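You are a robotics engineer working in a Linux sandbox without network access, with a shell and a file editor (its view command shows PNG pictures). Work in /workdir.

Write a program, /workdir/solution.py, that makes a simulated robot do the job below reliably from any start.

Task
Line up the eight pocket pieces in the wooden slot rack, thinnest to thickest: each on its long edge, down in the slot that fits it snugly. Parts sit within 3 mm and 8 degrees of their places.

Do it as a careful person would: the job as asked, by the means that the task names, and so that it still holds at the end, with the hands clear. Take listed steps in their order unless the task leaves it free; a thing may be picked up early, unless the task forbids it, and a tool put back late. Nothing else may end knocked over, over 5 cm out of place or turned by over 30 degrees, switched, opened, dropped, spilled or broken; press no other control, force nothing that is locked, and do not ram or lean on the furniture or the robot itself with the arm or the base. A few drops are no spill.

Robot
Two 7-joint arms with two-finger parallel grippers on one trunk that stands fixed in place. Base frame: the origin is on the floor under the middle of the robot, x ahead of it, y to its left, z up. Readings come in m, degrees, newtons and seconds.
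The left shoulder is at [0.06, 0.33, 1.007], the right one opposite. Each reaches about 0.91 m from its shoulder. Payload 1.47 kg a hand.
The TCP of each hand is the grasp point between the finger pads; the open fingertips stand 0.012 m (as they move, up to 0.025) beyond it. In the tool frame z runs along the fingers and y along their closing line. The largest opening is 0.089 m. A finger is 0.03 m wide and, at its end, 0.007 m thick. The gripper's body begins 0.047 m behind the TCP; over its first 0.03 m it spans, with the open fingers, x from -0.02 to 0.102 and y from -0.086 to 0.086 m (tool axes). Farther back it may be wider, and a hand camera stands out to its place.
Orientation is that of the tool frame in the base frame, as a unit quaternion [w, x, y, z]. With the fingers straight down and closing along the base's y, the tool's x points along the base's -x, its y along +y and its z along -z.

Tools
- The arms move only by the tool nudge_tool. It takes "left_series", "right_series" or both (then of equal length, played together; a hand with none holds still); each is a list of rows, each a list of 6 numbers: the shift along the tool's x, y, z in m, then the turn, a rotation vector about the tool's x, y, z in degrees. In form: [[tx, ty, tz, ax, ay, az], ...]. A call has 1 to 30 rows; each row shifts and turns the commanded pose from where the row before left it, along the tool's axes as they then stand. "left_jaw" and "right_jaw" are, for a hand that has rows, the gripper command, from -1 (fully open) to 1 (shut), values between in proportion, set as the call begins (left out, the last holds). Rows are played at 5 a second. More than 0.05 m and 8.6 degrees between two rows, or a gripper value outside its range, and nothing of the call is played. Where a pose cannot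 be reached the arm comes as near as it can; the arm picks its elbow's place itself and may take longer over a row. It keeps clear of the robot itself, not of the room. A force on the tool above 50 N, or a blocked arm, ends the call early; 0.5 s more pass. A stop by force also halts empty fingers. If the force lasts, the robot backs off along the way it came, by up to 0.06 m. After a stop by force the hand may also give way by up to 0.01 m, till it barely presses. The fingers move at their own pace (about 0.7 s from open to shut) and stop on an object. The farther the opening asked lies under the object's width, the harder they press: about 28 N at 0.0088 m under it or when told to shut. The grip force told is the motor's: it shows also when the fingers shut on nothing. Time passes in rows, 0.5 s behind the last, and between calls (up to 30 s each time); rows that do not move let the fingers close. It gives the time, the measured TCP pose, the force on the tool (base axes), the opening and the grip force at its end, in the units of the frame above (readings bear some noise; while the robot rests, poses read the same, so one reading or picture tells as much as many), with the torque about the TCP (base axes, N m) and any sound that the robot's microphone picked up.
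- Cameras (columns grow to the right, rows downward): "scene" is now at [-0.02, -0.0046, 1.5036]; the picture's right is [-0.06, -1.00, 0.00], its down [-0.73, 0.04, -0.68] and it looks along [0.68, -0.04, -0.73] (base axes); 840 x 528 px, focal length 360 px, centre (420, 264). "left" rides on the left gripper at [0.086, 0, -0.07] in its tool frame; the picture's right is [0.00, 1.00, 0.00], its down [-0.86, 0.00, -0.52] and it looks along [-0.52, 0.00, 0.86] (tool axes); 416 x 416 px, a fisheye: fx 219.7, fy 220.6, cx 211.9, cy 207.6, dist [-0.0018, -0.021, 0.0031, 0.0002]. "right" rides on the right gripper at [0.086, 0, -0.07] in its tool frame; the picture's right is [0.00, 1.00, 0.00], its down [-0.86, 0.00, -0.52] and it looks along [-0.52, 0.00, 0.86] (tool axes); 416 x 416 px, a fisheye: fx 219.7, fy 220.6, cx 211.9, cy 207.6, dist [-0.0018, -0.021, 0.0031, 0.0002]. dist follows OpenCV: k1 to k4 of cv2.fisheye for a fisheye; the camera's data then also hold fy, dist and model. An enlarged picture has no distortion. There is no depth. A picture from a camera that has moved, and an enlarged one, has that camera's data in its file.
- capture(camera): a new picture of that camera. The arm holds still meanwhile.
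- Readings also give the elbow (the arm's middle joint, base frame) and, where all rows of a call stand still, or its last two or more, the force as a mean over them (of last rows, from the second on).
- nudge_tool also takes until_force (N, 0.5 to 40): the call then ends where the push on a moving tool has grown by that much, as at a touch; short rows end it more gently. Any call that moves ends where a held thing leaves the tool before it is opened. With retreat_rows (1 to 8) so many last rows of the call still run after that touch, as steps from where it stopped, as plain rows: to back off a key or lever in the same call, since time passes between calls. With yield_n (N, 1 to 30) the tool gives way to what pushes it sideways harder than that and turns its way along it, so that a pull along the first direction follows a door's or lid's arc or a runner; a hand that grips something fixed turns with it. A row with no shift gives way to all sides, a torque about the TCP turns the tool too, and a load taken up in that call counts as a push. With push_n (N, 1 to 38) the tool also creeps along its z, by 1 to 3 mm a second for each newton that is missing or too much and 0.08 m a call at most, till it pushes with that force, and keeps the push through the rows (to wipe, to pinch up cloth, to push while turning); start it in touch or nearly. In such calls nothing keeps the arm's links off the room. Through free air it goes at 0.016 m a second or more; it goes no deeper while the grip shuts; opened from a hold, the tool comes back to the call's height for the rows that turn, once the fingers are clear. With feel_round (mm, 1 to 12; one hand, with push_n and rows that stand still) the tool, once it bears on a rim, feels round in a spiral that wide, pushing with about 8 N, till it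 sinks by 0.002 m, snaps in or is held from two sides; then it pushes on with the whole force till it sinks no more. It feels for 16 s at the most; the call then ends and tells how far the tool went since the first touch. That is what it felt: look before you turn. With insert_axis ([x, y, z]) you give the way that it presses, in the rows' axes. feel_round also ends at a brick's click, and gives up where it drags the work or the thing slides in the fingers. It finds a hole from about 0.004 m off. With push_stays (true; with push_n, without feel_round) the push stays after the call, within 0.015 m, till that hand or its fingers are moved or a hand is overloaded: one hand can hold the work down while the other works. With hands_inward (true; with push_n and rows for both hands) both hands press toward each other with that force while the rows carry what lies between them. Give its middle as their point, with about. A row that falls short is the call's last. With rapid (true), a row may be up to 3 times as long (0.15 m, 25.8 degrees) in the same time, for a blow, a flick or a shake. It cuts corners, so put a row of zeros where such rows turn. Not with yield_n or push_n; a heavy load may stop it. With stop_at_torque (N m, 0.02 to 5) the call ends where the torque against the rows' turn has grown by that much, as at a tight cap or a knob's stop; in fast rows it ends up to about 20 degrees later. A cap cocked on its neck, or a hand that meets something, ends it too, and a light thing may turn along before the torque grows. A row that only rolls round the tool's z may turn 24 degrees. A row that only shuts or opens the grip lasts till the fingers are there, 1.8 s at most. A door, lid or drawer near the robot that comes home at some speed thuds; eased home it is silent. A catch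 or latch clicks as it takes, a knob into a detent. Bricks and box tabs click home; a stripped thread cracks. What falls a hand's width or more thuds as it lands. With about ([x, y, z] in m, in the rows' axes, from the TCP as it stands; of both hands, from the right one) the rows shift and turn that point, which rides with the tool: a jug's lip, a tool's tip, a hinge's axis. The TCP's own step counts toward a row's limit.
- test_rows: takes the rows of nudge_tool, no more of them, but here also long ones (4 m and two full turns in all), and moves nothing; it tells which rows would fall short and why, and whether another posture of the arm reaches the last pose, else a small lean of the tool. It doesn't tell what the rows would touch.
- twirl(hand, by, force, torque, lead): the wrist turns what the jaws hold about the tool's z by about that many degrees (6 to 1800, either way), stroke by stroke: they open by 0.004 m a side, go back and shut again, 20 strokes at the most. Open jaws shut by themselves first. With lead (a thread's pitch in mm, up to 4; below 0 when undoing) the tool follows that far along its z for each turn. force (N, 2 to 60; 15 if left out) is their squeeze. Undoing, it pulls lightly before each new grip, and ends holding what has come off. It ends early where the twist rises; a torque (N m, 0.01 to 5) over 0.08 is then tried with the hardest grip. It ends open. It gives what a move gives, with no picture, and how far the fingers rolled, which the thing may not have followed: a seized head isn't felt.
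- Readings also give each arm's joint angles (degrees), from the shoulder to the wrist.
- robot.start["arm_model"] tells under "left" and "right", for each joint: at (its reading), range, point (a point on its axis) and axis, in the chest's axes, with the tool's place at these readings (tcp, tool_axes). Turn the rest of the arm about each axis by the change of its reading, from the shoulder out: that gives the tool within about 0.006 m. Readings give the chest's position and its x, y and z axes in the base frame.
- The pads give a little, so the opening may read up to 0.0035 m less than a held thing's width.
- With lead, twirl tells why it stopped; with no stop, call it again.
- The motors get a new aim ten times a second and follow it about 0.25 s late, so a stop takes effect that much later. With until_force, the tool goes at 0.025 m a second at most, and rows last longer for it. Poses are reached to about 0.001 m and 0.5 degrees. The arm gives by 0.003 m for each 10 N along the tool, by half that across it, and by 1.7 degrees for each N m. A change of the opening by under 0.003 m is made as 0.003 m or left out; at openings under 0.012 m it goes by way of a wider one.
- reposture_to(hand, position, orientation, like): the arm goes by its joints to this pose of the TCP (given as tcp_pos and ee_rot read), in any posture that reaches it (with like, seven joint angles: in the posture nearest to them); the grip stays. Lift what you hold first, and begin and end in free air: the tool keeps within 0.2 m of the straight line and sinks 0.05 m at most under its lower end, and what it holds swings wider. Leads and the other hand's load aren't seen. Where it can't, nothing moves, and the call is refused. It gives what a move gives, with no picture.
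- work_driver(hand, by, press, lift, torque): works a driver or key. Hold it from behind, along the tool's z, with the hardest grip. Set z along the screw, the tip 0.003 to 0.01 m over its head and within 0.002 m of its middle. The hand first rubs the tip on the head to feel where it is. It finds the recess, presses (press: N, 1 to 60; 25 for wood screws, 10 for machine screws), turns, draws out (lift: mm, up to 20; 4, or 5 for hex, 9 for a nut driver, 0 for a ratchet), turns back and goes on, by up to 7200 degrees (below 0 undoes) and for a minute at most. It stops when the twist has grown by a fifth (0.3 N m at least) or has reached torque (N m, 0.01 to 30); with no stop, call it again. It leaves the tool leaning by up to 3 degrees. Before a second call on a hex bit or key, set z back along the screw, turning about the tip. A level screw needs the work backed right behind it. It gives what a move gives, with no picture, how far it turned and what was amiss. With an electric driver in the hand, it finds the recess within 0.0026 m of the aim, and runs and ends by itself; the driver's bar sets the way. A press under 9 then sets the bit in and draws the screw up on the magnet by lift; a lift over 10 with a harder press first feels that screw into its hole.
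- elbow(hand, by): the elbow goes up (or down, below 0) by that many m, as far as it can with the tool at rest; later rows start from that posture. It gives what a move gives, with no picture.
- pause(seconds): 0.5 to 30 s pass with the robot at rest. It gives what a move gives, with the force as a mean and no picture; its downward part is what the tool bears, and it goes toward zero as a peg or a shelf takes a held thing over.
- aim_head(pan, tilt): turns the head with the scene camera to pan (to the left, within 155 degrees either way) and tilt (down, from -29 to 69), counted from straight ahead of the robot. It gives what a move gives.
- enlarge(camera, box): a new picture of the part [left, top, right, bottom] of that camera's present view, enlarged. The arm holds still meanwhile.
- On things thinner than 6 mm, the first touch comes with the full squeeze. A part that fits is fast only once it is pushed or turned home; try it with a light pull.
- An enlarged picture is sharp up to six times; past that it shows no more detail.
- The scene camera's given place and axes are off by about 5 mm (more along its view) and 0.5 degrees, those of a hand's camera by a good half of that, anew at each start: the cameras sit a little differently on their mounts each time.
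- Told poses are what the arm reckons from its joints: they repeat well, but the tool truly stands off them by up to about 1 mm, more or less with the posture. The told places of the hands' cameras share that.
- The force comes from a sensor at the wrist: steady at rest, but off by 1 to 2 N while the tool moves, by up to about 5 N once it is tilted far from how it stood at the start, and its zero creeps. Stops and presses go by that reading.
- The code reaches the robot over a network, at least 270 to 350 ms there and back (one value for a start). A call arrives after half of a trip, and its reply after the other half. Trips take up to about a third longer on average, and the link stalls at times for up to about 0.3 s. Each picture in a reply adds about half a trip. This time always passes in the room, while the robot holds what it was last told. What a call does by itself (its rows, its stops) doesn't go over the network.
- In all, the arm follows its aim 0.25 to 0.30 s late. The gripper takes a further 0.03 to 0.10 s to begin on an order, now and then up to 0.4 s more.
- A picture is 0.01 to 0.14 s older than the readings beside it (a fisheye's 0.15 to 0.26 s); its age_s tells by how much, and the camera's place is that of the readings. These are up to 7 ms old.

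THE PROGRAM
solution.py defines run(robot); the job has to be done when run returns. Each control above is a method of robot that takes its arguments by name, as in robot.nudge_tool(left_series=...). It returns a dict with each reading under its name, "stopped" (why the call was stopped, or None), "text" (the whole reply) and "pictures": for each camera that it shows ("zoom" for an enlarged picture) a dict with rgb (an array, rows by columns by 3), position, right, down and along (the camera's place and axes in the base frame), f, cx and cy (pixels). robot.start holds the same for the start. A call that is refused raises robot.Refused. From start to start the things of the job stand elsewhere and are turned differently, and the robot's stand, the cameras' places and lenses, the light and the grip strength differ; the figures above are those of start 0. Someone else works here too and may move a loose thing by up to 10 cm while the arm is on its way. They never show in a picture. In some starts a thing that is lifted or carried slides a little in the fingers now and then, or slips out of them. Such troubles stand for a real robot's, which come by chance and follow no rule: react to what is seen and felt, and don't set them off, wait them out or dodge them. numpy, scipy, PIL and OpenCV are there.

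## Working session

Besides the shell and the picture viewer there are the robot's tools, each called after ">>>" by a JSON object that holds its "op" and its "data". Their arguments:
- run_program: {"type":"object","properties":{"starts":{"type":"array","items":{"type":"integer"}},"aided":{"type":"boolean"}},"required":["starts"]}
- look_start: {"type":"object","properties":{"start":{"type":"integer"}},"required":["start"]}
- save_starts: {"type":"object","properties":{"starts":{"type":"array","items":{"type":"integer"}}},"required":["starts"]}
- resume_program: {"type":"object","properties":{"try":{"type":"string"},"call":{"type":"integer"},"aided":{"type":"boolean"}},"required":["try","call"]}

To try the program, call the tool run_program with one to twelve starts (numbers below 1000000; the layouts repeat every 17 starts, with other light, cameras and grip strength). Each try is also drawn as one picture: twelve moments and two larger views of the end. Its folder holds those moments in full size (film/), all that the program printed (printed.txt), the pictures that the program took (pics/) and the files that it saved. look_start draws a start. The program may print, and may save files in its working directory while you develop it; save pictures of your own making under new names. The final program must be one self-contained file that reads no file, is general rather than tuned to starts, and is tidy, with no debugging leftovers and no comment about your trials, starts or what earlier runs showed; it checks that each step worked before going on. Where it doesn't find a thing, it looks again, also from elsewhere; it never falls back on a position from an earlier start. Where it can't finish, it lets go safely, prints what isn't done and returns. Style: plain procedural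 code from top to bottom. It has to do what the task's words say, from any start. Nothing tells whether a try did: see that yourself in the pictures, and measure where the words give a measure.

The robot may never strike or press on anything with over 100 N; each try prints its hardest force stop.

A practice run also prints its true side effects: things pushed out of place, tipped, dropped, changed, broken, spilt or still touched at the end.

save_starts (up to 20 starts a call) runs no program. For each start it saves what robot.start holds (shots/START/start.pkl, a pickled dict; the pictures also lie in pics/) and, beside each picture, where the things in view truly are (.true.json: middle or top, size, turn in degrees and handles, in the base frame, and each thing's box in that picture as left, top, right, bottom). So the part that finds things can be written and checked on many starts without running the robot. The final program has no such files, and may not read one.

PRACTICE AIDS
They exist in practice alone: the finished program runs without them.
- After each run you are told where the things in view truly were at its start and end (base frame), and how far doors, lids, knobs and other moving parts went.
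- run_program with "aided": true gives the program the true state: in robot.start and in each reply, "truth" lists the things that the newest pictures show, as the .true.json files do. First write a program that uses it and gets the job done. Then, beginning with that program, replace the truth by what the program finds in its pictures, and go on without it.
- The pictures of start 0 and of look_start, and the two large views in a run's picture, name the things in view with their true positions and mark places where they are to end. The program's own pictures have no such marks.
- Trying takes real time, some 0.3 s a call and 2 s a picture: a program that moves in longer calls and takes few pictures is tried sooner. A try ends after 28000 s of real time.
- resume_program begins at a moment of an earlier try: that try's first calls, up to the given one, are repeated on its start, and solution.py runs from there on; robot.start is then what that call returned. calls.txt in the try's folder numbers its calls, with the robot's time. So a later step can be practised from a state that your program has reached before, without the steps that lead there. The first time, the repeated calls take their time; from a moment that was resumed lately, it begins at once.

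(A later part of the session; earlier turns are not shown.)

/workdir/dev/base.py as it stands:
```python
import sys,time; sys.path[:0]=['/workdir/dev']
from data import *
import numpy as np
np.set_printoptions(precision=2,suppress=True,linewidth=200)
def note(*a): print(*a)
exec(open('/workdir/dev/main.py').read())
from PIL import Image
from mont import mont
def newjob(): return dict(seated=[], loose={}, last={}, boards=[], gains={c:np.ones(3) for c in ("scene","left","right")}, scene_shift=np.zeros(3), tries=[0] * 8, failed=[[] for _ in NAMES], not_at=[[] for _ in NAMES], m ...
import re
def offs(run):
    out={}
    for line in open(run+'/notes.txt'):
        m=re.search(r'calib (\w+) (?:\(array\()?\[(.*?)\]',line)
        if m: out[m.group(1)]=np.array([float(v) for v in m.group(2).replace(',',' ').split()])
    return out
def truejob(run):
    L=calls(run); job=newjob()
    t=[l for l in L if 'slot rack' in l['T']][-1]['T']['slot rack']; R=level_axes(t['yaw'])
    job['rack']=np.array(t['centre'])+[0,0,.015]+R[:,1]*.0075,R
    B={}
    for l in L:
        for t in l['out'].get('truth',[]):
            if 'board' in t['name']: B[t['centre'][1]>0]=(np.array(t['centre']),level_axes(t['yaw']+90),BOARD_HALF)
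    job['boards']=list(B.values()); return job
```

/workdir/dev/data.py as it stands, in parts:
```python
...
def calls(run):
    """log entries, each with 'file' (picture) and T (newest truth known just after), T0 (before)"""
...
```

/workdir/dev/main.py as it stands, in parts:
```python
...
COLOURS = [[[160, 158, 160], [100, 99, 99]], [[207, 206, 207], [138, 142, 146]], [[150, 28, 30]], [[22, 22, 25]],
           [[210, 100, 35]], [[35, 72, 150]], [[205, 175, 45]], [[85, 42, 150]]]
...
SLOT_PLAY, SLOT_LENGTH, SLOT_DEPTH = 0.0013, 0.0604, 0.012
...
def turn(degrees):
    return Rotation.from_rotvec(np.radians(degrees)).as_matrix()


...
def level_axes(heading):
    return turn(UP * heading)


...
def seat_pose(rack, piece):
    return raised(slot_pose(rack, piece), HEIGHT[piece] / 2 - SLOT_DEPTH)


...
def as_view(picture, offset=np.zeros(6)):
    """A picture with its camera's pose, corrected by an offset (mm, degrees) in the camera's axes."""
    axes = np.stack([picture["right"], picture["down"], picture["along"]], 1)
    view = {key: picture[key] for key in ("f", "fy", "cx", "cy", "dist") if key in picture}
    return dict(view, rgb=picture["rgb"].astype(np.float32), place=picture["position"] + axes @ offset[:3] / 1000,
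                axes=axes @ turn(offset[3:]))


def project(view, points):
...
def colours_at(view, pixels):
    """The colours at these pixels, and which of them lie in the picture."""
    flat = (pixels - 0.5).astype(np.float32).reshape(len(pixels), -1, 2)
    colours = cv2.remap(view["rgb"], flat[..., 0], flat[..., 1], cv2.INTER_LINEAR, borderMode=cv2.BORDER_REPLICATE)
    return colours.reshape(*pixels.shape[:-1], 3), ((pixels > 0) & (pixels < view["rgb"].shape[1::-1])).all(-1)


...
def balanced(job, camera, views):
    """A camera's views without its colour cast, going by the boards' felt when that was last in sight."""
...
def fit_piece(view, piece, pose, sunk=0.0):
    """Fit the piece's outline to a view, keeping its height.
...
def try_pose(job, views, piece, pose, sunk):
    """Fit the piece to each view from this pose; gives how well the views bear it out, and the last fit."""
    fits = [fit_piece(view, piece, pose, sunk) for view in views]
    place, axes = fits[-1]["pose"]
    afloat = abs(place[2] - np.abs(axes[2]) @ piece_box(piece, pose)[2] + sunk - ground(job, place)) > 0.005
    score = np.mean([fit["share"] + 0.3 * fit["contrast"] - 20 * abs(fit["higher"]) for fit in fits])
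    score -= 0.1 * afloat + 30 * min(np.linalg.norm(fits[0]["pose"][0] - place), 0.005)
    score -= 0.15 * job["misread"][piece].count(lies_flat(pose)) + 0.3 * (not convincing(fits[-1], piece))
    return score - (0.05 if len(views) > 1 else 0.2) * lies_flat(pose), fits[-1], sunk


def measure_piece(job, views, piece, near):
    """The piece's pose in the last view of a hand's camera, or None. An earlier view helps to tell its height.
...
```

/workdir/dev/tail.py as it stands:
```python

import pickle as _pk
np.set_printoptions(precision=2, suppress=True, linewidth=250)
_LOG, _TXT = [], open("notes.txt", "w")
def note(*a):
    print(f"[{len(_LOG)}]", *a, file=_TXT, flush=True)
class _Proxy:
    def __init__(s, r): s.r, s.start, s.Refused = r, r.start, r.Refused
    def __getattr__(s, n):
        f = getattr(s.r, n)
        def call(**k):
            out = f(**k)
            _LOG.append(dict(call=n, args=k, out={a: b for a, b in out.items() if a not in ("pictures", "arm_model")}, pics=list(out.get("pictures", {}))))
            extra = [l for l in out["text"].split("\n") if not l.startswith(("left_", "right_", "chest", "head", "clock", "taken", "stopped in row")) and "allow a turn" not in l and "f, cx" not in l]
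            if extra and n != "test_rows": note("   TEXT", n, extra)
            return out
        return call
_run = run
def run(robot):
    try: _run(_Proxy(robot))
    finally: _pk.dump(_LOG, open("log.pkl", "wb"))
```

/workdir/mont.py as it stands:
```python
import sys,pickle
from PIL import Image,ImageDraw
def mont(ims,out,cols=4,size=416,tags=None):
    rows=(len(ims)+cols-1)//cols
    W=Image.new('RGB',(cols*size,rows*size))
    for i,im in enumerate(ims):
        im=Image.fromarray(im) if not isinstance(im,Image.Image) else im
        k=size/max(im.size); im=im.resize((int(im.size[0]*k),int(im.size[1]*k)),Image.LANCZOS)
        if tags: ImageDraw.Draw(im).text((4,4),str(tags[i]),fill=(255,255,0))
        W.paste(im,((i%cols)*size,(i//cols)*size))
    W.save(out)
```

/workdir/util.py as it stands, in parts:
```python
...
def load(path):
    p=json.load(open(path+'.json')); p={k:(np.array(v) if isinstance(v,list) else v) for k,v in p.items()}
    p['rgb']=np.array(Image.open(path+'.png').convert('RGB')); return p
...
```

```bash
cd /workdir && sed -n 860,1270p dev/main.py
```

```text
            points = finger_points(hold, foot)
            blocked = (points[:, 2] + 0.003 < ground(job, points, boxes)).sum()
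            best = min(best, (cost + 3 * min(blocked, 1) + blocked / 4, hold, foot), key=lambda choice: choice[0])
    return best if best[0] < np.inf else None


def next_piece(job, last_hand):
    """Pieces astray on the rack come first, those that need a second hold last. A hand keeps working while it can."""
    astray = {piece for piece, pose in job["loose"].items() if on_rack(job, pose[0])}
    ranks = []
    for piece, pose in job["loose"].items():
        choice, (mouth, axes) = choose_hold(job, piece, pose), slot_pose(job["rack"], piece)
        slot = mouth + lattice([-0.025, 0, 0.025], [-THICK[piece] / 2, THICK[piece] / 2]) @ axes.T
        covered = any(over(piece_box(other, job["loose"][other]), slot, 0.005).any() for other in astray - {piece})
        if choice:
            hand = choice[1]["hand"]
            ranks.append((job["tries"][piece] // 3 + 2 * covered, piece not in astray, choice[1]["flat"],
                          not can_insert(job, piece, choice[1]), hand != last_hand, SIDE[hand] * mouth[1], piece, hand))
    return min(ranks)[-2:] if ranks else (None, None)


def inside_work_area(job, points):
    """How far each point lies within the area that the boards and the rack span."""
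    corners = np.concatenate([middle + lattice([-1, 1], [-1, 1]) * half @ axes.T
                              for middle, axes, half in [*job["boards"], rack_box(job["rack"])]])
    hull = cv2.convexHull(np.float32(corners[:, :2]))
    return np.array([cv2.pointPolygonTest(hull, point[:2].tolist(), True) for point in points])


def way_clear(job, piece):
    """A short shift that takes a piece over free ground to where it is easier to grip."""
    place, axes = job["loose"][piece]
    outline, boxes = place + shape_of(piece) @ axes.T, other_pieces(job, piece)

    def cost(shift):
        path = outline + shift * np.linspace(0.25, 1, 4)[:, None, None]
        in_way = (ground(job, path, boxes) > outline[:, 2].min() + 0.004).mean()
        outside = max(0, 0.03 - inside_work_area(job, [place + shift])[0])
        return (choose_hold(job, piece, (place + shift, axes)) or [9])[0] + 30 * in_way + 300 * outside

    return min((0.035 * level_axes(heading)[:, 0] for heading in range(0, 360, 20)), key=cost)


def free_spot(job, piece, hold):
    """A pose on the boards or the table between them to set a held piece down for its next hold, or None."""
    spots = WORK_MIDDLE + lattice(np.arange(-0.2, 0.2, 0.01), np.arange(-0.5, 0.5, 0.01))
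    spots = spots[inside_work_area(job, spots) > 0.035]
    boxes, outline, options = other_pieces(job, piece), lattice(np.linspace(-1, 1, 7), np.linspace(-1, 1, 7)), []
    floors, room = ground(job, spots, boxes), np.array([0.050 if hold["low"] else 0.034, 0.032, 0])
    for heading in range(-60, 61, 30):
        axes = level_axes((heading + 90 * (hold["width"] == LENGTH) + 90) % 180 - 90)
        uneven = sum(weight * (ground(job, spots[:, None] + outline * half @ axes.T, boxes) != floors[:, None]).any(1)
                     for weight, half in ((8, [0.034, 0.02, 0]), (2, room), (1, room + 0.01)))
        for spot, floor, cost in zip(spots, floors, uneven):
            if floor < RACK_Z - 0.01 and cost < 8:
                cost += np.linalg.norm(spot - job["aim"][hold["hand"]][0]) + abs(heading) / 300
                options.append((cost, (np.r_[spot[:2], floor], level_axes(heading)), axes))
    later = [face_hold(hand, piece, lean) for hand in SIDE for lean in LEANS]
    later = [then for then in later if (then["lean"] == 0 if hold["flat"] else can_insert(job, piece, then))]
    best = np.inf, None
    for cost, foot, axes in sorted(options, key=lambda option: option[0])[::3]:
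        if cost < best[0] and reaches(hold, foot):
            stretches = [stretch(then["hand"], hold_pose(then, (foot[0], axes))) for then in later]
            cost += 25 * max(0, min(stretches, default=0) - 0.54)
            best = min(best, (cost, foot), key=lambda option: option[0])
    note("  spot", best[0], best[1] and best[1][0] * 1000, best[1] and heading_of(best[1][1]))
    return best[1]


# ---------------------------------------------------------------- handling a piece

def surroundings(place):
    return place + lattice([-0.06, 0.06], [-0.06, 0.06])


def side_look(hand, piece, place, side):
    """The tool's pose for a look at a piece from one side."""
    axes = outward_axes(hand, place)
    hold, foot = face_hold(hand, piece, 20), (place + axes @ [0, 0.045 * side, 0.075], axes)
    return hold_pose(hold if reaches(hold, foot) else face_hold(hand, piece, 40), foot)


def locate(job, hand, piece):
    """Measure a loose piece from one side, or else the other, then from above. Gives the hold and its foot, or None."""
    place, sides, views = job["loose"][piece][0], [-SIDE[hand]], []
    look = side_look(hand, piece, place, SIDE[hand])
    for _ in range(5):
        travel(job, hand, look, OPENING)
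        views = views[-1:] + [hand_look(job, hand, surroundings(place))]
        pose = measure_piece(job, views, piece, place)
        if pose is None and sides:
            look, views = side_look(hand, piece, place, sides.pop()), []
            continue
        if pose is None:
            job["not_at"][piece].append(place)
            return None
        steady = len(views) > 1 and np.linalg.norm(pose[0] - place) < 0.012
        job["loose"][piece], job["last"][piece], place = pose, pose, pose[0]
        choice = choose_hold(job, piece, pose, [hand])
        if choice is None or steady:
            note("  hold", piece, choice and ("%.2f" % choice[0], choice[1], "%.0f" % heading_of(choice[2][1])))
            return choice and choice[1:]
        look = raised(hold_pose(*choice[1:]), CARRY_Z - min(choice[2][0][2], BOARD_Z))
    return None


def learn_from_gap(job, piece, hold):
    """A wrong finger gap tells that this is another piece, or that the piece does not stand or lie as it seemed to."""
    others = [other for other in job["loose"] if other != piece and holding(job, face_hold(hold["hand"], other, 0))]
    if others:
        job["last"][others[0]] = job["last"].pop(piece)
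    elif loaded(job, hold["hand"]):
        job["misread"][piece].append(hold["flat"])


def close_on(job, piece, hold, foot):
    """Come down round the piece from the carrying height and shut the fingers. Tells whether they got there."""
    hand, gap, goal = hold["hand"], hold["width"] + hold["spare"], hold_pose(hold, foot)
    above = raised(goal, max(0.04, CARRY_Z - foot[0][2]))
    if not move(job, hand, [above], gap=gap) and not travel(job, hand, above):
        return False
    down = move(job, hand, [raised(goal, -0.012 if hold["low"] else 0)], step=0.005, until_force=5)
    short = tool_pose(job, hand)[0][2] - goal[0][2]
    if not down and short < (tallness(piece, hold["flat"]) / 2 if hold["low"] else 0.004):
        down = lift(job, hand, 0.001 + tip_length(hold["width"]) - tip_length(gap))
    if down:
        grip(job, hand, 0)
    note("  pick", piece, down, "%.1f" % (short * 1000), job["now"][hand + "_finger_gap"], job["now"][hand + "_contact_force"])
    return down


def pick(job, piece, hold, foot):
    """Take the piece and lift it to the carrying height. Tells whether it is held."""
    hand = hold["hand"]
    if close_on(job, piece, hold, foot) and not holding(job, hold):
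        job["not_at"][piece].append(foot[0])
        learn_from_gap(job, piece, hold)
        grip(job, hand, hold["width"] + hold["spare"])
    place, axes = raised(hold_pose(hold, foot), max(0.04, CARRY_Z - foot[0][2]))
    move(job, hand, [(np.r_[job["aim"][hand][0][:2], place[2]], axes)], step=0.02)
    return loaded(job, hand) and holding(job, hold)


def touch_top(job, hand, piece, pose, along=0.0):
    """Lower the edge of the shut fingertips onto a piece, so far along it from its middle.

    Gives how much higher the top is there than at this pose, or infinity."""
    axes = level_axes((heading_of(pose[1]) + 90) % 180 - 90)
    top = pose[0] + axes @ [along, 0, tallness(piece, lies_flat(pose)) / 2], axes
    for lean in LEANS[2:]:
        aside = FINGER_HALF * np.cos(np.radians(lean)) - 0.012 * np.sin(np.radians(lean))
        hold = dict(face_hold(hand, piece, lean), width=0, low=True, aside=aside)
        if reaches(hold, top):
            break
    touch = hold_pose(hold, top)
    if not travel(job, hand, raised(touch, 0.018), gap=0):
        return np.inf
    move(job, hand, [raised(touch, -0.008)], step=0.005, until_force=5)
    note("  touch", piece, lean, "%.1f" % ((tool_pose(job, hand)[0][2] - touch[0][2]) * 1000), bool(job["now"]["stopped"]))
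    return tool_pose(job, hand)[0][2] - touch[0][2] if job["now"]["stopped"] else np.inf


def drag_clear(job, hand, piece):
    """Press lightly with the shut fingers on a piece that cannot be gripped where it is, and drag it aside."""
    (place, axes), shift = job["loose"][piece], way_clear(job, piece)
    if touch_top(job, hand, piece, (place, axes)) < 0.02:
        pressed = raised(job["aim"][hand], -0.002)
        move(job, hand, [pressed, (pressed[0] + shift, pressed[1])], step=0.005, until_force=20)
        note("  DRAG", piece, shift * 1000, job["now"][hand + "_contact_force"], job["now"]["stopped"])
        job["last"][piece] = place + shift, axes
    lift(job, hand, 0.06)


def carry(job, hold, foot):
    """Take the held piece to the carrying height above a pose. Tells whether it got there, still held."""
    pose = hold_pose(hold, (np.r_[foot[0][:2], CARRY_Z], foot[1]))
    return travel(job, hold["hand"], pose, step=0.03) and holding(job, hold)


def hand_over(job, piece, hold):
    """Pass a lying piece, held by its ends, to the other hand, which takes it by its faces. Gives the hold then."""
    giver, taker = hold["hand"], OTHER[hold["hand"]]
    middle = np.array([min(job["rack"][0][0], 0.66), 0, 0.875])
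    given = level_axes(90 * SIDE[giver]) @ turn([0, 45, 0])
    taken = turn([45 * SIDE[giver], 0, 0])
    new_hold = face_hold(taker, piece, 0)
    foot = middle - taken[:, 2] * HEIGHT[piece] / 2
    give, take = hold_pose(hold, (middle - given[:, 2] * THICK[piece] / 2, given)), hold_pose(new_hold, (foot, taken))
    ready = take[0] - 0.05 * take[1][:, 2], take[1]
    if not (travel(job, giver, give, step=0.03) and travel(job, taker, ready, THICK[piece] + 0.02)):
        return hold
    if holding(job, hold) and move(job, taker, [take], step=0.005, until_force=6):
        grip(job, taker, 0)
    note("  pass", job["now"][giver + "_finger_gap"], job["now"][taker + "_finger_gap"], job["now"][taker + "_contact_force"], job["now"]["stopped"])
    if not holding(job, new_hold):
        if loaded(job, taker):
            job["misread"][piece].append(True)
        grip(job, taker, THICK[piece] + 0.02)
        move(job, taker, [ready], step=0.02)
        return hold
    grip(job, giver, OPENING)
    move(job, giver, [(give[0] - 0.06 * give[1][:, 2], give[1])], step=0.02)
    return new_hold


def held_boxes(job, piece, hold, foot):
    """The boxes of the fingers and of the piece between them."""
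    place, axes = tool_pose(job, hold["hand"])
    return [(place - 0.03 * axes[:, 2], axes, np.array([0.018, THICK[piece] / 2 + 0.012, 0.055])),
            piece_box(piece, (np.r_[foot[0][:2], CARRY_Z + HEIGHT[piece] / 2], foot[1]))]


def aim_at_slot(job, piece, hold):
    """Measure the slot from just above it, following the rack if it has been moved. Tells whether it is known."""
    hand = hold["hand"]
    for _ in range(4):
        mouth, axes = slot_pose(job["rack"], piece)
        foot = mouth - (0.025 + 0.00035 * hold["lean"]) * axes[:, 0], axes
        if not (can_insert(job, piece, hold) and carry(job, hold, foot)):
            return False
        view = hand_look(job, hand, mouth + lattice([-0.06, 0.05], [-0.055, 0.055]) @ axes.T)
        boxes = other_pieces(job, piece) + held_boxes(job, piece, hold, foot)
        rack, share = fit_rack(view, job["rack"], boxes, [1, 1, 20])
        if share > 0.6:
            job["rack"] = rack
            return True
        lift(job, hand, 0.05)
        measure_rack(job, hand, held_boxes(job, piece, hold, foot)[:1])
    return False


def insert(job, piece, hold):
    """Lower the held piece to the bottom of its slot. Tells whether it went in."""
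    hand, (mouth, axes) = hold["hand"], slot_pose(job["rack"], piece)
    entry, bottom = (hold_pose(hold, (mouth + depth * axes[:, 2], axes)) for depth in (0.008, -SLOT_DEPTH))
    move(job, hand, [raised(entry, 0.024), entry], step=0.015)
    for _ in range(3):
        place, tool = tool_pose(job, hand)
        off = axes.T @ (place - entry[0] + 0.03 * (tool[:, 2] - entry[1][:, 2]))
        note("  mouth", off * 1000, turn_between(entry[1], tool))
        if abs(off[1]) < 0.0004 and np.linalg.norm(turn_between(entry[1], tool)) < 0.6:
            break
        job["aim"][hand] = place, tool
        move(job, hand, [entry])

    def short():
        return tool_pose(job, hand)[0][2] - bottom[0][2]

    def on_rim():
        return holding(job, hold) and 0.007 < short() < SLOT_DEPTH + 0.010

    if holding(job, hold):
        move(job, hand, [raised(bottom, -0.010)], step=0.003, until_force=6)
    note("  down", axes.T @ (tool_pose(job, hand)[0] - bottom[0]) * 1000, job["now"][hand + "_contact_force"])
    if on_rim():
        move(job, hand, [raised(bottom, -0.010)], step=0.003, until_force=10)
        note("  down", axes.T @ (tool_pose(job, hand)[0] - bottom[0]) * 1000, job["now"][hand + "_contact_force"])
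    if on_rim():
        job["now"] = job["robot"].nudge_tool(**{hand + "_series": [[0] * 6]}, push_n=10, feel_round=4,
                                             insert_axis=(-bottom[1].T @ axes[:, 2]).tolist())
        job["aim"][hand] = tool_pose(job, hand)
        note("  FEEL", axes.T @ (tool_pose(job, hand)[0] - bottom[0]) * 1000, job["now"]["stopped"])
        if not job["now"]["stopped"]:
            move(job, hand, [raised(job["aim"][hand], -0.006)], step=0.002, until_force=2)
            note("  down", axes.T @ (tool_pose(job, hand)[0] - bottom[0]) * 1000, job["now"][hand + "_contact_force"])
    return holding(job, hold) and -0.007 < short() < 0.0085


def let_go(job, hand):
    grip(job, hand, job["now"][hand + "_finger_gap"] + 0.012)
    lift(job, hand, 0.06)


def release(job, hand):
    """If the hand holds anything, lower it till it rests and let go of it."""
    if loaded(job, hand):
        place, axes = job["aim"][hand]
        move(job, hand, [(np.r_[place[:2], TABLE_Z], axes)], step=0.004, until_force=4)
        note("  set down", tool_pose(job, hand)[0] * 1000, job["now"][hand + "_contact_force"])
        let_go(job, hand)


def set_down(job, piece, hold, foot):
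    """Put the held piece down at a free spot, or else where it came from."""
    foot = free_spot(job, piece, hold) or foot
    if carry(job, hold, foot):
        roll = [90 * hold["flat"], 0, 0]
        axes = foot[1] @ level_axes(90 * (hold["width"] == LENGTH)) @ turn(roll)
        job["last"][piece] = raised((foot[0], axes), tallness(piece, hold["flat"]) / 2)
    release(job, hold["hand"])


def looks_seated(job, hand, piece):
    return is_seated(hand_look(job, hand, surroundings(seat_pose(job["rack"], piece)[0])), job["rack"], piece)


def feels_seated(job, hand, piece):
    """Whether the piece's top is level and about as high as it should be, and so not propped on the slot's end."""
    heights = [touch_top(job, hand, piece, seat_pose(job["rack"], piece), along) for along in (0.014, -0.014)]
    lift(job, hand, 0.04)
    return -0.003 < min(heights) and max(heights) < 0.0055 and np.ptp(heights) < 0.0015


def already_seated(job, hand, piece):
    """Check a piece that was found at its slot: by sight, by the finger gap that it stands upright, and by touch."""
    mouth, axes = slot_pose(job["rack"], piece)
    foot, holds = (mouth - SLOT_DEPTH * UP, axes), [face_hold(hand, piece, lean) for lean in LEANS]
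    hold = next((hold for hold in holds if reaches(hold, foot)), holds[-1])
    travel(job, hand, raised(hold_pose(hold, foot), 0.06), OPENING)
    if not looks_seated(job, hand, piece):
        return False
    upright = close_on(job, piece, hold, foot) and holding(job, hold)
    let_go(job, hand)
    return upright and feels_seated(job, hand, piece)


def place_piece(job, hand, piece):
    """Bring a loose piece into its slot, or else a step nearer to that. Tells whether it is seated."""
    at_slot = np.linalg.norm(job["loose"][piece][0] - seat_pose(job["rack"], piece)[0]) < 0.03
    if at_slot and already_seated(job, hand, piece):
        del job["loose"][piece]
        return True
    found = locate(job, hand, piece)
    if found is None:
        return False
    hold, foot = found
    astray = on_rack(job, foot[0])
    if len(job["failed"][piece]) >= (4 if astray else 2):
        job["failed"][piece] = []
        drag_clear(job, hand, piece)
        return False
    if not pick(job, piece, hold, foot):
        job["failed"][piece].append(hold)
        return False
    job["failed"][piece], job["not_at"][piece] = [], []
    del job["loose"][piece], job["last"][piece]
    if can_hand_over(hold) and not astray:
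        hold = hand_over(job, piece, hold)
        hand = hold["hand"]
        park(job, OTHER[hand])
    for _ in range(2):
        if not aim_at_slot(job, piece, hold):
            break
        if insert(job, piece, hold):
            let_go(job, hand)
            return looks_seated(job, hand, piece) and feels_seated(job, hand, piece)
        lift(job, hand, 0.02)
    if loaded(job, hand):
        set_down(job, piece, hold, foot)
    return False


# ---------------------------------------------------------------- the job

def place_pieces(job, hand):
    """Seat the surveyed pieces one after another, till all are in or one goes amiss."""
    for side in (OTHER[hand], hand):
        if not job["offset"][side].any():
            calibrate_over_table(job, side)
    if not (job["rack_measured"] or look_at_rack(job, hand)):
        return
    piece, hand = next_piece(job, hand)
    while piece is not None:
        note("PIECE", piece, hand, "t=%.0f" % job["now"]["clock"])
        park(job, OTHER[hand])
        job["tries"][piece] += 1
        if not place_piece(job, hand, piece):
            return
        job["seated"].append(piece)
        piece, hand = next_piece(job, hand)


def run(robot):
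    job = dict(
        robot=robot, now=robot.start,
        # The cameras and their corrections.
        lens={hand: as_view(robot.start["pictures"][hand]) for hand in SIDE},
        offset={hand: np.zeros(6) for hand in SIDE}, scene_shift=np.zeros(3), doubted_shift=np.zeros(3),
        gains={camera: np.ones(3) for camera in ("scene", *SIDE)},
        # Where things are, and where a hand last met each piece.
        boards=[], rack=None, rack_measured=False, seated=[], loose={}, last={},
        # For each piece: the attempts, the holds that failed, where it was not, and wrong guesses at how it lies.
        tries=[0 for _ in PIECES], failed=[[] for _ in PIECES], not_at=[[] for _ in PIECES],
        misread=[[] for _ in PIECES])
    job["aim"] = {hand: tool_pose(job, hand) for hand in SIDE}
    robot.aim_head(pan=0, tilt=48)
    job["lens"]["scene"] = as_view(robot.capture(camera="scene")["pictures"]["scene"])

    # Each round begins with a survey. After rounds that gained nothing, it is made from elsewhere.
    most, idle = 0, 0
    while idle < 18:
        try:
            if survey(job, from_above=idle % 4 == 3):
                if len(job["seated"]) == len(PIECES):
                    break
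                place_pieces(job, "right" if idle % 2 else "left")
        except robot.Refused as reason:
            print("A move was refused:", reason)
        for hand in SIDE:
            release(job, hand)
        if len(job["seated"]) == most == len(PIECES):
            break
        idle = 0 if len(job["seated"]) > most else idle + 1
        most = max(most, len(job["seated"]))

    for hand in SIDE:
        park(job, hand)
    missing = [name for piece, name in enumerate(NAMES) if piece not in job["seated"]]
    print("Not in its slot: " + ", ".join(missing) if missing else "All eight pieces stand in their slots.")
```

```bash
cd /workdir && ls runs | tail -8; ls runs/028_start3/pics | tail -30; grep -n "measure 6" runs/028_start3/printed.txt | tail -20; sed -n 420,436p runs/028_start3/calls.txt | cut -c1-200
```

```text
027_start1
027_start12
027_start3
027_start7
028_start1
028_start12
028_start3
028_start7
818_zoom.json
818_zoom.png
821_zoom.json
821_zoom.png
823_zoom.json
823_zoom.png
825_zoom.json
825_zoom.png
827_zoom.json
827_zoom.png
830_zoom.json
830_zoom.png
831_zoom.json
831_zoom.png
832_zoom.json
832_zoom.png
834_zoom.json
834_zoom.png
836_zoom.json
836_zoom.png
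839_zoom.json
839_zoom.png
840_zoom.json
840_zoom.png
841_zoom.json
841_zoom.png
843_zoom.json
843_zoom.png
845_zoom.json
845_zoom.png
420 1068.0 s nudge_tool
421 1072.6 s nudge_tool
422 1073.9 s reposture_to
423 1074.2 s enlarge
424 1074.8 s enlarge
425 1075.4 s enlarge
426 1091.9 s nudge_tool
427 1092.2 s enlarge
428 1095.0 s nudge_tool
429 1095.4 s enlarge
430 1098.3 s nudge_tool
431 1098.6 s enlarge
432 1101.4 s nudge_tool
433 1101.8 s enlarge
434 1106.9 s nudge_tool
435 1108.2 s reposture_to
436 1108.5 s enlarge
```

```bash
cd /workdir && ls runs/028_start3; tail -40 runs/028_start3/printed.txt | cut -c1-200; ls runs/028_start3/pics | grep -E "^4(2|3)"; cat dev/mont_cli.py; cat dev/t14.py
```

```text
calls.txt
film
film.png
log.pkl
notes.txt
pics
printed.txt
solution.py
Not in its slot: pocket tape measure
423_zoom.json
423_zoom.png
430_zoom.json
430_zoom.png
431_zoom.json
431_zoom.png
432_zoom.json
432_zoom.png
434_zoom.json
434_zoom.png
436_zoom.json
436_zoom.png
439_zoom.json
439_zoom.png
import sys
from PIL import Image
fs=sys.argv[2:]; cols=int(sys.argv[1])
ims=[Image.open(f).convert('RGB') for f in fs]
W=1500//cols
ims=[im.resize((W,int(im.height*W/im.width))) for im in ims]
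rows=[ims[i:i+cols] for i in range(0,len(ims),cols)]
out=Image.new('RGB',(W*cols,sum(max(i.height for i in r) for r in rows)))
y=0
for r in rows:
    for k,i in enumerate(r): out.paste(i,(k*W,y))
    y+=max(i.height for i in r)
out.save('/workdir/dev/v.png')
exec(open('/workdir/dev/t13.py').read().split("if __name__=='__main__'")[0])
from PIL import Image
ims=[]
for run,n in [(a.split(':')[0],int(a.split(':')[1])) for a in sys.argv[1:]]:
    e=[e for e in cases(['/workdir/runs/'+run]) if e['n']==n][0]; print(one(e),e['t']['centre'],e['t']['yaw'])
    for s,p in SC: print('  %.2f'%s,p[0]*1000,lies_flat(p),'%.0f'%heading_of(p[1]))
    for f in e['files']:
        v=as_view(load(f),e['off']); im=cv2.resize(v['rgb'].astype(np.uint8),None,fx=1,fy=1)
        for (s,p),col in zip(SC,[(0,255,0),(255,0,0),(0,255,255),(255,0,255),(255,255,0),(255,255,255),(0,0,0)]):
            px=project(v,p[0]+shape_of(e['i'])@p[1].T); cv2.polylines(im,[(cv2.convexHull(px.astype(np.float32))*8-4).astype(np.int32)],True,col,1,cv2.LINE_AA,3)
        ims.append(im)
Image.fromarray(np.hstack(ims)).save('v.png')
```

```bash
cd /workdir && grep -n "measure 6" runs/028_start3/notes.txt | tail -24 | cut -c1-160; tail -30 runs/028_start3/notes.txt | cut -c1-200; python dev/mont_cli.py 4 runs/028_start3/pics/{839,840,841,843,845}_zoom.png runs/028_start3/pics/{834,836}_zoom.png; ls runs/028_start3/pics | wc -l
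```

```text
556:[646]   measure 6 1 0.96 0.01 -3.0 [601.47 -26.39 806.76] up 177
569:[653]   measure 6 1 0.98 0.43 -1.1 [494.47  62.82 770.  ] flat 91
570:[655]   measure 6 2 0.86 0.15 -2.0 [495.57  61.83 770.  ] flat 90
571:[657]   measure 6 1 1.00 0.98 -3.9 [495.49  61.77 770.  ] flat 90
572:[659]   measure 6 2 0.87 0.14 -1.8 [495.43  61.86 770.  ] flat 91
587:[676]   measure 6 1 0.79 -0.00 -1.0 [614.51  18.44 794.69] up -3
588:[678]   measure 6 1 1.00 0.00 -3.5 [605.9   14.33 794.69] up -3
601:[685]   measure 6 1 0.99 -0.00 -3.4 [605.45 -31.9  806.76] up -3
602:[687]   measure 6 1 0.98 0.01 -3.0 [601.33 -26.37 806.76] up 177
638:[708]   measure 6 1 0.93 0.28 -1.7 [495.75  62.63 770.  ] flat 91
639:[710]   measure 6 2 0.86 0.14 -1.9 [495.23  61.91 770.  ] flat 91
640:[712]   measure 6 1 0.98 0.97 -3.6 [495.69  61.71 770.  ] flat 90
641:[714]   measure 6 2 0.83 0.14 -2.0 [495.35  61.95 770.  ] flat 91
688:[738]   measure 6 1 0.93 0.29 -1.6 [495.95  62.71 770.  ] flat 91
689:[740]   measure 6 2 0.86 0.15 -1.8 [495.36  61.97 770.  ] flat 90
690:[742]   measure 6 1 0.98 0.97 -3.5 [495.63  62.04 770.  ] flat 90
691:[744]   measure 6 2 0.86 0.15 -1.9 [495.47  62.17 770.  ] flat 91
738:[767]   measure 6 1 0.77 0.29 -2.2 [592.77 -29.72 777.  ] up 177
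739:[769]   measure 6 2 0.75 -0.00 -0.5 [603.31 -30.25 806.76] up 177
740:[771]   measure 6 1 0.81 0.02 -0.0 [603.39 -25.57 806.76] up -3
753:[778]   measure 6 1 0.83 -0.00 -0.0 [599.32 -31.57 806.76] up 177
754:[780]   measure 6 1 0.80 0.02 0.1 [603.02 -25.34 806.76] up -3
767:[787]   measure 6 1 0.83 -0.00 -0.3 [607.65 -32.56 806.76] up 177
768:[789]   measure 6 1 0.80 0.02 -0.3 [603.14 -25.54 806.76] up -3
[769]   measure 6 2 0.75 -0.00 -0.5 [603.31 -30.25 806.76] up 177
[771]   measure 6 1 0.81 0.02 -0.0 [603.39 -25.57 806.76] up -3
[776] boards [(0.91, array([0.56, 0.45]), 0), (0.91, array([ 0.55, -0.19]), 0)]
[776] find_rack 0.99 [608. 104.] 266
[776]   seated? 0 0.69 0.62 0.2 [-2.07  1.59  0.  ] [ 9.67 -0.67  2.55]
[776]   seated? 2 1.00 0.76 0.5 [-0.39 -1.44  0.  ] [-2.03 -1.26  0.84]
[776]   seated? 3 0.98 0.19 0.6 [ 0.4  -1.38  0.  ] [-1.71 -1.62  0.36]
[776]   seated? 1 0.92 0.68 0.3 [-1.44 -1.59  0.  ] [-3.25 -0.73  0.62]
[776]   seated? 7 0.97 0.91 0.3 [ 2.72 -1.73  0.  ] [-3.37 -0.66 -0.49]
[776]   seated? 4 0.84 0.64 0.3 [ 0.37 -1.68 -0.  ] [-0.54 -0.49  0.83]
[776]   seated? 5 0.96 0.84 0.0 [1.13 0.78 0.  ] [ 5.77 -0.42  1.99]
[776]   sight 6 2.77[496  61] 2.72[496  61] 2.50[593 -30]
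[776] SURVEY False seated [0, 2, 3, 1, 7, 4, 5] {6: ([593, -30, 777], 'up')}
[776] PIECE 6 right t=1961
[778]   measure 6 1 0.83 -0.00 -0.0 [599.32 -31.57 806.76] up 177
[780]   measure 6 1 0.80 0.02 0.1 [603.02 -25.34 806.76] up -3
[785] boards [(0.91, array([0.56, 0.45]), 0), (0.91, array([ 0.55, -0.19]), 0)]
[785] find_rack 0.99 [610. 104.] 268
[785]   seated? 0 0.75 0.64 0.2 [1.16 1.56 0.  ] [10.16 -0.96  0.19]
[785]   seated? 2 1.00 0.75 0.5 [ 0.06 -1.55  0.  ] [-2.02 -1.22 -1.15]
[785]   seated? 3 0.93 0.19 0.6 [-0.48 -1.16  0.  ] [-0.42 -1.53 -1.12]
[785]   seated? 1 0.92 0.68 0.3 [ 0.27 -1.67  0.  ] [-3.2  -0.68 -1.42]
[785]   seated? 7 0.99 0.94 0.3 [-3.96 -1.79  0.  ] [-1.98 -0.69 -2.14]
[785]   seated? 4 0.79 0.65 0.4 [-1.53 -1.32 -0.  ] [ 1.16 -0.87 -1.59]
[785]   seated? 5 0.96 0.86 0.0 [-2.42  0.73  0.  ] [ 5.84 -0.55  0.04]
[785]   sight 6 2.78[496  61] 2.67[494  61] 2.62[491  61]
[785] SURVEY False seated [0, 2, 3, 1, 7, 4, 5] {6: ([593, -30, 777], 'up')}
[785] PIECE 6 right t=1987
[787]   measure 6 1 0.83 -0.00 -0.3 [607.65 -32.56 806.76] up 177
[789]   measure 6 1 0.80 0.02 -0.3 [603.14 -25.54 806.76] up -3
564
```

View /workdir/dev/v.png

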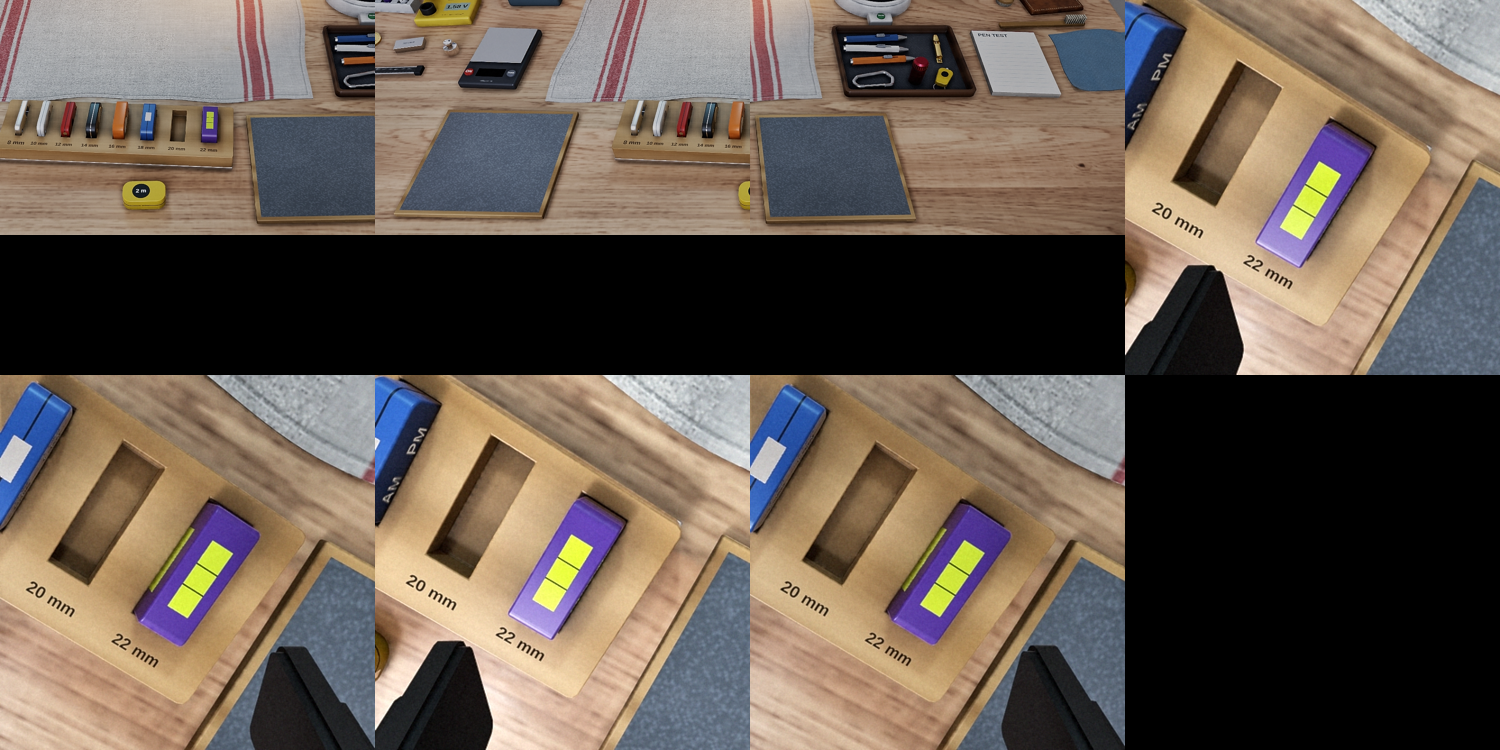

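```bash
cd /workdir && cat dev/t13.py | head -60; cat dev/mk.sh; ls runs/028_start3/pics | grep png | sed -n 205,260p | tr '\n' ' '
```

```text
exec(open('/workdir/dev/base.py').read())
def offs(run):
    out={}
    for line in open(run+'/notes.txt'):
        m=re.search(r'calib (\w+) \[(.*?)\]',line)
        if m: out[m.group(1)]=np.array([float(v) for v in m.group(2).split()])
    return out
def cases(runs):
    for run in runs:
        L=calls(run); job=truejob(run); O=offs(run); prev=None
        for line in open(run+'/notes.txt'):
            m=re.match(r'\[(\d+)\] +measure (\d) (\d) .*?\[(.*)\]',line)
            if not m: continue
            n,i,k=int(m[1]),int(m[2]),int(m[3]); l=L[n-1]; T=L[min(n,len(L)-1)]['T']
            pair=[prev,l] if k==2 else [l]; prev=l
            t=T[NAMES[i]]; c=np.array(t['centre']); got=np.array([float(v) for v in m[4].split()])/1000
            if k==2 and np.linalg.norm(c-got)<0.03 and np.linalg.norm(c-pair[0]['T'][NAMES[i]]['centre'])<0.002:
                r=T['slot rack']; R=level_axes(r['yaw']); j=dict(job,rack=(np.array(r['centre'])+[0,0,.015]+R[:,1]*.0075,R))
                yield dict(run=run[-12:],n=n,i=i,t=t,job=j,files=[p['file'] for p in pair],off=O[l['args']['camera']])
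def one(e):
    global note
    note=lambda *a:None
    i,t=e['i'],e['t']; c=np.array(t['centre']); vs=[as_view(load(f),e['off']) for f in e['files']]; vs=balanced(e['job'],'left',vs)
    SC.clear(); pose=measure_piece(e['job'],vs,i,c+[.002,-.002,0]); e['fit']=max(FT,key=lambda f:f[0])[1]; FT.clear()
    fl=abs(t['tilt']-90)<45
    right=max([s for s,p in SC if lies_flat(p)==fl and abs(p[0][2]-c[2])<0.0035],default=-9); wrong=max([s for s,p in SC if not(lies_flat(p)==fl and abs(p[0][2]-c[2])<0.0035)],default=-9)
    return e['run'],e['n'],i,t['tilt'],round(right-wrong,2),None if pose is None else ((pose[0]-c)*1000).round(1),pose is not None and lies_flat(pose)!=fl,round(e['fit']['share'],2),round(e['fit']['contrast'],2)
SC=[];FT=[]
_try=try_pose
def try_pose(*a):
    r=_try(*a); SC.append((r[0],r[1]['pose'])); FT.append(r); return r
if __name__=='__main__':
    from multiprocessing import Pool
    E=list(cases(sorted(r for r in glob.glob('/workdir/runs/0*') if r.split('/')[-1][:3] in sys.argv[1:] and r.split('/')[-1]!='015_start2')))
    cv2.setNumThreads(1)
    R=Pool(2).map(one,E)
    for r in R:
        if r[4]<0.03 or r[5] is None or np.abs(r[5]).max()>2.2: print(*r)
    print(len(R))
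    for i in range(8):
        for fl in (0,1):
            m=[r[4] for r in R if r[2]==i and (abs(r[3]-90)<45)==fl and r[4]>-5]
            if m: print(i,'flat' if fl else 'up',len(m),np.percentile(m,[0,25,50]),end=' | ')
        print('share',np.percentile([r[7] for r in R if r[2]==i],[0,10,50]),'contrast',np.percentile([r[8] for r in R if r[2]==i],[0,10,50]))
#!/bin/sh
cd /workdir && cat dev/main.py dev/tail.py $1 > solution.py && python -m py_compile solution.py
712_zoom.png 715_zoom.png 716_zoom.png 717_zoom.png 719_zoom.png 721_zoom.png 724_zoom.png 727_zoom.png 729_zoom.png 731_zoom.png 734_zoom.png 735_zoom.png 736_zoom.png 739_zoom.png 741_zoom.png 744_zoom.png 745_zoom.png 746_zoom.png 747_zoom.png 748_zoom.png 749_zoom.png 750_zoom.png 751_zoom.png 752_zoom.png 754_zoom.png 756_zoom.png 759_zoom.png 762_zoom.png 764_zoom.png 766_zoom.png 768_zoom.png 771_zoom.png 772_zoom.png 773_zoom.png 774_zoom.png 776_zoom.png 777_zoom.png 778_zoom.png 779_zoom.png 780_zoom.png 781_zoom.png 782_zoom.png 783_zoom.png 785_zoom.png 787_zoom.png 790_zoom.png 793_zoom.png 795_zoom.png 797_zoom.png 799_zoom.png 802_zoom.png 803_zoom.png 804_zoom.png 805_zoom.png 806_zoom.png 807_zoom.png 
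```

```bash
cd /workdir && cat dev/base.py; cd dev; python - <<'E'
exec(open('/workdir/dev/base.py').read())
L=calls('/workdir/runs/028_start3')
for n in (653,655,657,659): print(n,L[n-1].get('file'),L[n-1]['args'])
E
```

```text
import sys,time; sys.path[:0]=['/workdir/dev']
from data import *
import numpy as np
np.set_printoptions(precision=2,suppress=True,linewidth=200)
def note(*a): print(*a)
exec(open('/workdir/dev/main.py').read())
from PIL import Image
from mont import mont
def newjob(): return dict(seated=[], loose={}, last={}, boards=[], gains={c:np.ones(3) for c in ("scene","left","right")}, scene_shift=np.zeros(3), tries=[0] * 8, failed=[[] for _ in NAMES], not_at=[[] for _ in NAMES], misread=[[] for _ in NAMES])
import re
def offs(run):
    out={}
    for line in open(run+'/notes.txt'):
        m=re.search(r'calib (\w+) (?:\(array\()?\[(.*?)\]',line)
        if m: out[m.group(1)]=np.array([float(v) for v in m.group(2).replace(',',' ').split()])
    return out
def truejob(run):
    L=calls(run); job=newjob()
    t=[l for l in L if 'slot rack' in l['T']][-1]['T']['slot rack']; R=level_axes(t['yaw'])
    job['rack']=np.array(t['centre'])+[0,0,.015]+R[:,1]*.0075,R
    B={}
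    for l in L:
        for t in l['out'].get('truth',[]):
            if 'board' in t['name']: B[t['centre'][1]>0]=(np.array(t['centre']),level_axes(t['yaw']+90),BOARD_HALF)
    job['boards']=list(B.values()); return job
653 /workdir/runs/028_start3/pics/706_zoom {'camera': 'left', 'box': [172, 132, 327, 287]}
655 /workdir/runs/028_start3/pics/708_zoom {'camera': 'left', 'box': [128, 108, 298, 278]}
657 /workdir/runs/028_start3/pics/710_zoom {'camera': 'left', 'box': [94, 129, 249, 284]}
659 /workdir/runs/028_start3/pics/712_zoom {'camera': 'left', 'box': [124, 108, 294, 278]}
```

```bash
cd /workdir && python dev/mont_cli.py 4 runs/028_start3/pics/{706,708,710,712}_zoom.png; python - <<'E'
from PIL import Image; import numpy as np
for n in (706,708,710,712):
    a=np.array(Image.open(f'/workdir/runs/028_start3/pics/{n}_zoom.png').convert('RGB')); h,w,_=a.shape; print(n,a.shape,a[h//2-60:h//2-50,w//2-90:w//2-80].mean((0,1)))
E
```

```text
706 (416, 416, 3) [167.62 133.93 107.59]
708 (416, 416, 3) [162.66 134.79 118.02]
710 (416, 416, 3) [140.94 105.15  79.34]
712 (416, 416, 3) [164.65 136.48 119.14]
```

View /workdir/dev/v.png

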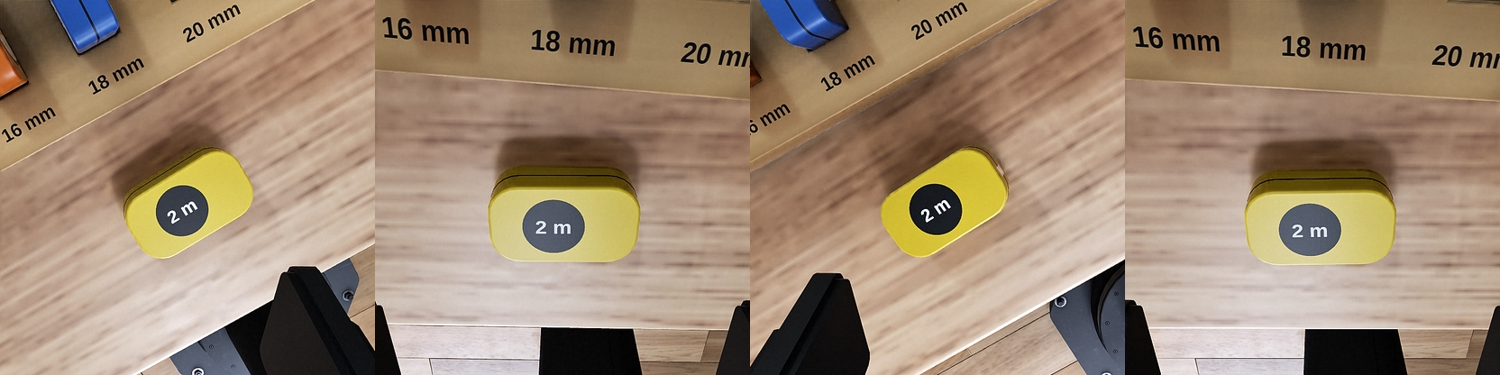

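```bash
cd /workdir && python - <<'E'
import re,glob,numpy as np
S={};M={}
for run in sorted(glob.glob('runs/0*')):
    if int(run[5:8])<18: continue
    try: lines=open(run+'/notes.txt').read().splitlines()
    except: continue
    prev=''
    for l in lines:
        m=re.match(r'\[(\d+)\] +seated\? (\d) (\S+) (\S+) (\S+)',l)
        if m:
            hand = 'down' in prev or 'FEEL' in prev
            S.setdefault((int(m[2]),hand),[]).append((float(m[3]),float(m[4]),run[5:],m[1]))
        m=re.match(r'\[(\d+)\] +measure (\d) (\d) (\S+) (\S+) ',l)
        if m: M.setdefault(int(m[2]),[]).append((float(m[4]),float(m[5])))
        prev=l
for k in sorted(S):
    a=np.array([s[:2] for s in S[k]]); print(k,len(a),'share',np.percentile(a[:,0],[0,3,10,50]).round(2),'contrast',np.percentile(a[:,1],[0,3,10,50]).round(2))
for k in sorted(M):
    a=np.array(M[k]); print(k,len(a),'share',np.percentile(a[:,0],[0,3,10,50]).round(2),'contrast',np.percentile(a[:,1],[0,3,10,50]).round(2))
E
```

```text
(0, False) 226 share [0.59 0.65 0.71 0.91] contrast [0.3  0.46 0.52 0.67]
(0, True) 57 share [0.85 0.86 0.91 0.97] contrast [0.59 0.62 0.66 0.85]
(1, False) 240 share [0.57 0.69 0.78 0.89] contrast [0.27 0.54 0.57 0.78]
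(1, True) 56 share [0.9  0.94 0.98 1.  ] contrast [0.58 0.74 0.82 0.94]
(2, False) 234 share [0.84 0.88 0.89 0.96] contrast [0.32 0.53 0.65 0.71]
(2, True) 56 share [0.88 0.91 0.95 0.98] contrast [0.41 0.43 0.5  0.79]
(3, False) 249 share [0.8  0.84 0.87 0.95] contrast [0.09 0.12 0.14 0.19]
(3, True) 56 share [0.91 0.93 0.97 1.  ] contrast [0.1  0.12 0.13 0.2 ]
(4, False) 212 share [0.35 0.69 0.77 0.85] contrast [0.07 0.23 0.25 0.44]
(4, True) 59 share [0.57 0.8  0.89 0.95] contrast [0.28 0.32 0.39 0.56]
(5, False) 195 share [0.58 0.67 0.7  0.95] contrast [-0.02  0.53  0.65  0.84]
(5, True) 61 share [0.45 0.79 0.94 0.99] contrast [0.17 0.27 0.42 0.58]
(6, False) 179 share [0.38 0.46 0.56 0.89] contrast [-0.09  0.11  0.33  0.66]
(6, True) 60 share [0.41 0.49 0.81 0.97] contrast [-0.01  0.18  0.31  0.46]
(7, False) 269 share [0.44 0.63 0.72 0.96] contrast [-0.27 -0.12  0.33  0.87]
(7, True) 61 share [0.69 0.87 0.9  0.99] contrast [0.02 0.26 0.32 0.68]
0 246 share [0.25 0.36 0.74 0.92] contrast [-0.14  0.01  0.32  0.75]
1 150 share [0.74 0.9  1.   1.  ] contrast [0.39 0.63 0.79 0.91]
2 128 share [0.84 0.89 0.92 0.98] contrast [0.49 0.58 0.63 0.8 ]
3 142 share [0.56 0.7  0.89 0.98] contrast [0.02 0.04 0.11 0.19]
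4 166 share [0.41 0.53 0.72 0.97] contrast [0.   0.   0.   0.48]
5 174 share [0.74 0.8  0.85 0.94] contrast [0.3  0.35 0.46 0.62]
6 208 share [0.35 0.67 0.83 0.99] contrast [0.   0.   0.15 0.52]
7 191 share [0.51 0.65 0.76 0.93] contrast [0.   0.31 0.4  0.61]
```

```bash
cd /workdir && cp dev/main.py dev/main_v7.py && python - <<'E'
s=open('dev/main.py').read()
old='''    """Fit the piece to each view from this pose; gives how well the views bear it out, and the last fit."""
    fits = [fit_piece(view, piece, pose, sunk) for view in views]
'''
new='''    """Fit the piece to each view from this pose; gives how well the views bear it out, and the last fit.

    Glare can wash a colour out in one view, so a clear outline takes the best contrast of all views."""
    fits = [fit_piece(view, piece, pose, sunk) for view in views]
    if fits[-1]["share"] > 0.7:
        fits[-1]["contrast"] = max(fit["contrast"] for fit in fits)
'''
assert old in s
open('dev/main.py','w').write(s.replace(old,new))
E
cd dev; cat > t20.py <<'E'
exec(open('/workdir/dev/base.py').read())
note=lambda *a:None
import copy
run='/workdir/runs/028_start3'
L=calls(run); job=truejob(run); O=offs(run)
def V(n):
    l=L[n-1]; return balanced(job,'left',[as_view(load(l['file']),O[l['args']['camera']])])[0]
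for extra in ([],[[200,185,90]]):
    COLOURS[6]=[[205,175,45]]+extra
    for n in (653,655,657,659):
        v=V(n); f=fit_piece(v,6,(np.array([.4954,.0618,.770]),level_axes(90)@turn([90,0,0]))); print(n,f['share'],f['contrast'])
        print('   col',colours_at(v,project(v,np.array([[.4954,.040,.780],[.4954,.085,.780]])))[0].round())
    print(measure_piece(job,[V(653),V(655)],6,np.array([.495,.062,.77])))
    for n in (644,646,676,678,685,767,778):
        if L[n-1].get('file'):
            v=V(n); print(n,measure_piece(job,[v],6,np.array([.6,-.03,.79])) is None, fit_piece(v,6,seat_pose(job['rack'],6),SLOT_DEPTH)['contrast'])
E
python t20.py
```

```text
653 0.9838539129517917 0.3428113523659079
   col [[216. 199.  81.]
 [220. 205.  99.]]
655 0.8636060354589031 0.1365097865121346
   col [[201. 188.  97.]
 [212. 202. 138.]]
657 0.9857585139318885 0.9762311226198156
   col [[212. 192.  54.]
 [211. 190.  51.]]
659 0.8778738423198242 0.13158233535543692
   col [[207. 194. 105.]
 [217. 207. 140.]]
(array([0.5 , 0.06, 0.77]), array([[-0.01,  0.05,  1.  ],
       [ 1.  , -0.  ,  0.01],
       [ 0.  ,  1.  , -0.05]]))
644 True 4.241545208507141e-05
646 True 6.650127921135725e-07
676 True 3.993233780917638e-06
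678 True 2.5480867732265347e-06
685 True 6.434471111069677e-05
767 True 2.0267744671159042e-06
778 True 8.963230728064365e-07
653 0.9841550938004716 0.9129802164519664
   col [[219. 197.  80.]
 [223. 203.  98.]]
655 0.8645751354145683 0.5200262367038051
   col [[205. 186.  96.]
 [215. 200. 137.]]
657 0.9496442764402923 0.9734439157628882
   col [[215. 190.  53.]
 [214. 188.  50.]]
659 0.8809464239868624 0.49505355465496986
   col [[210. 192. 104.]
 [220. 205. 140.]]
(array([0.5 , 0.06, 0.77]), array([[-0.01,  0.09,  1.  ],
       [ 1.  , -0.  ,  0.01],
       [ 0.  ,  1.  , -0.09]]))
644 True 0.0010548409994991616
646 True -0.004131149433155473
676 True 0.0005033561805859039
678 True -0.0018593258129271765
685 True 0.0009494726845456227
767 True -0.0009607431953470579
778 True -0.0008425534710220655
```

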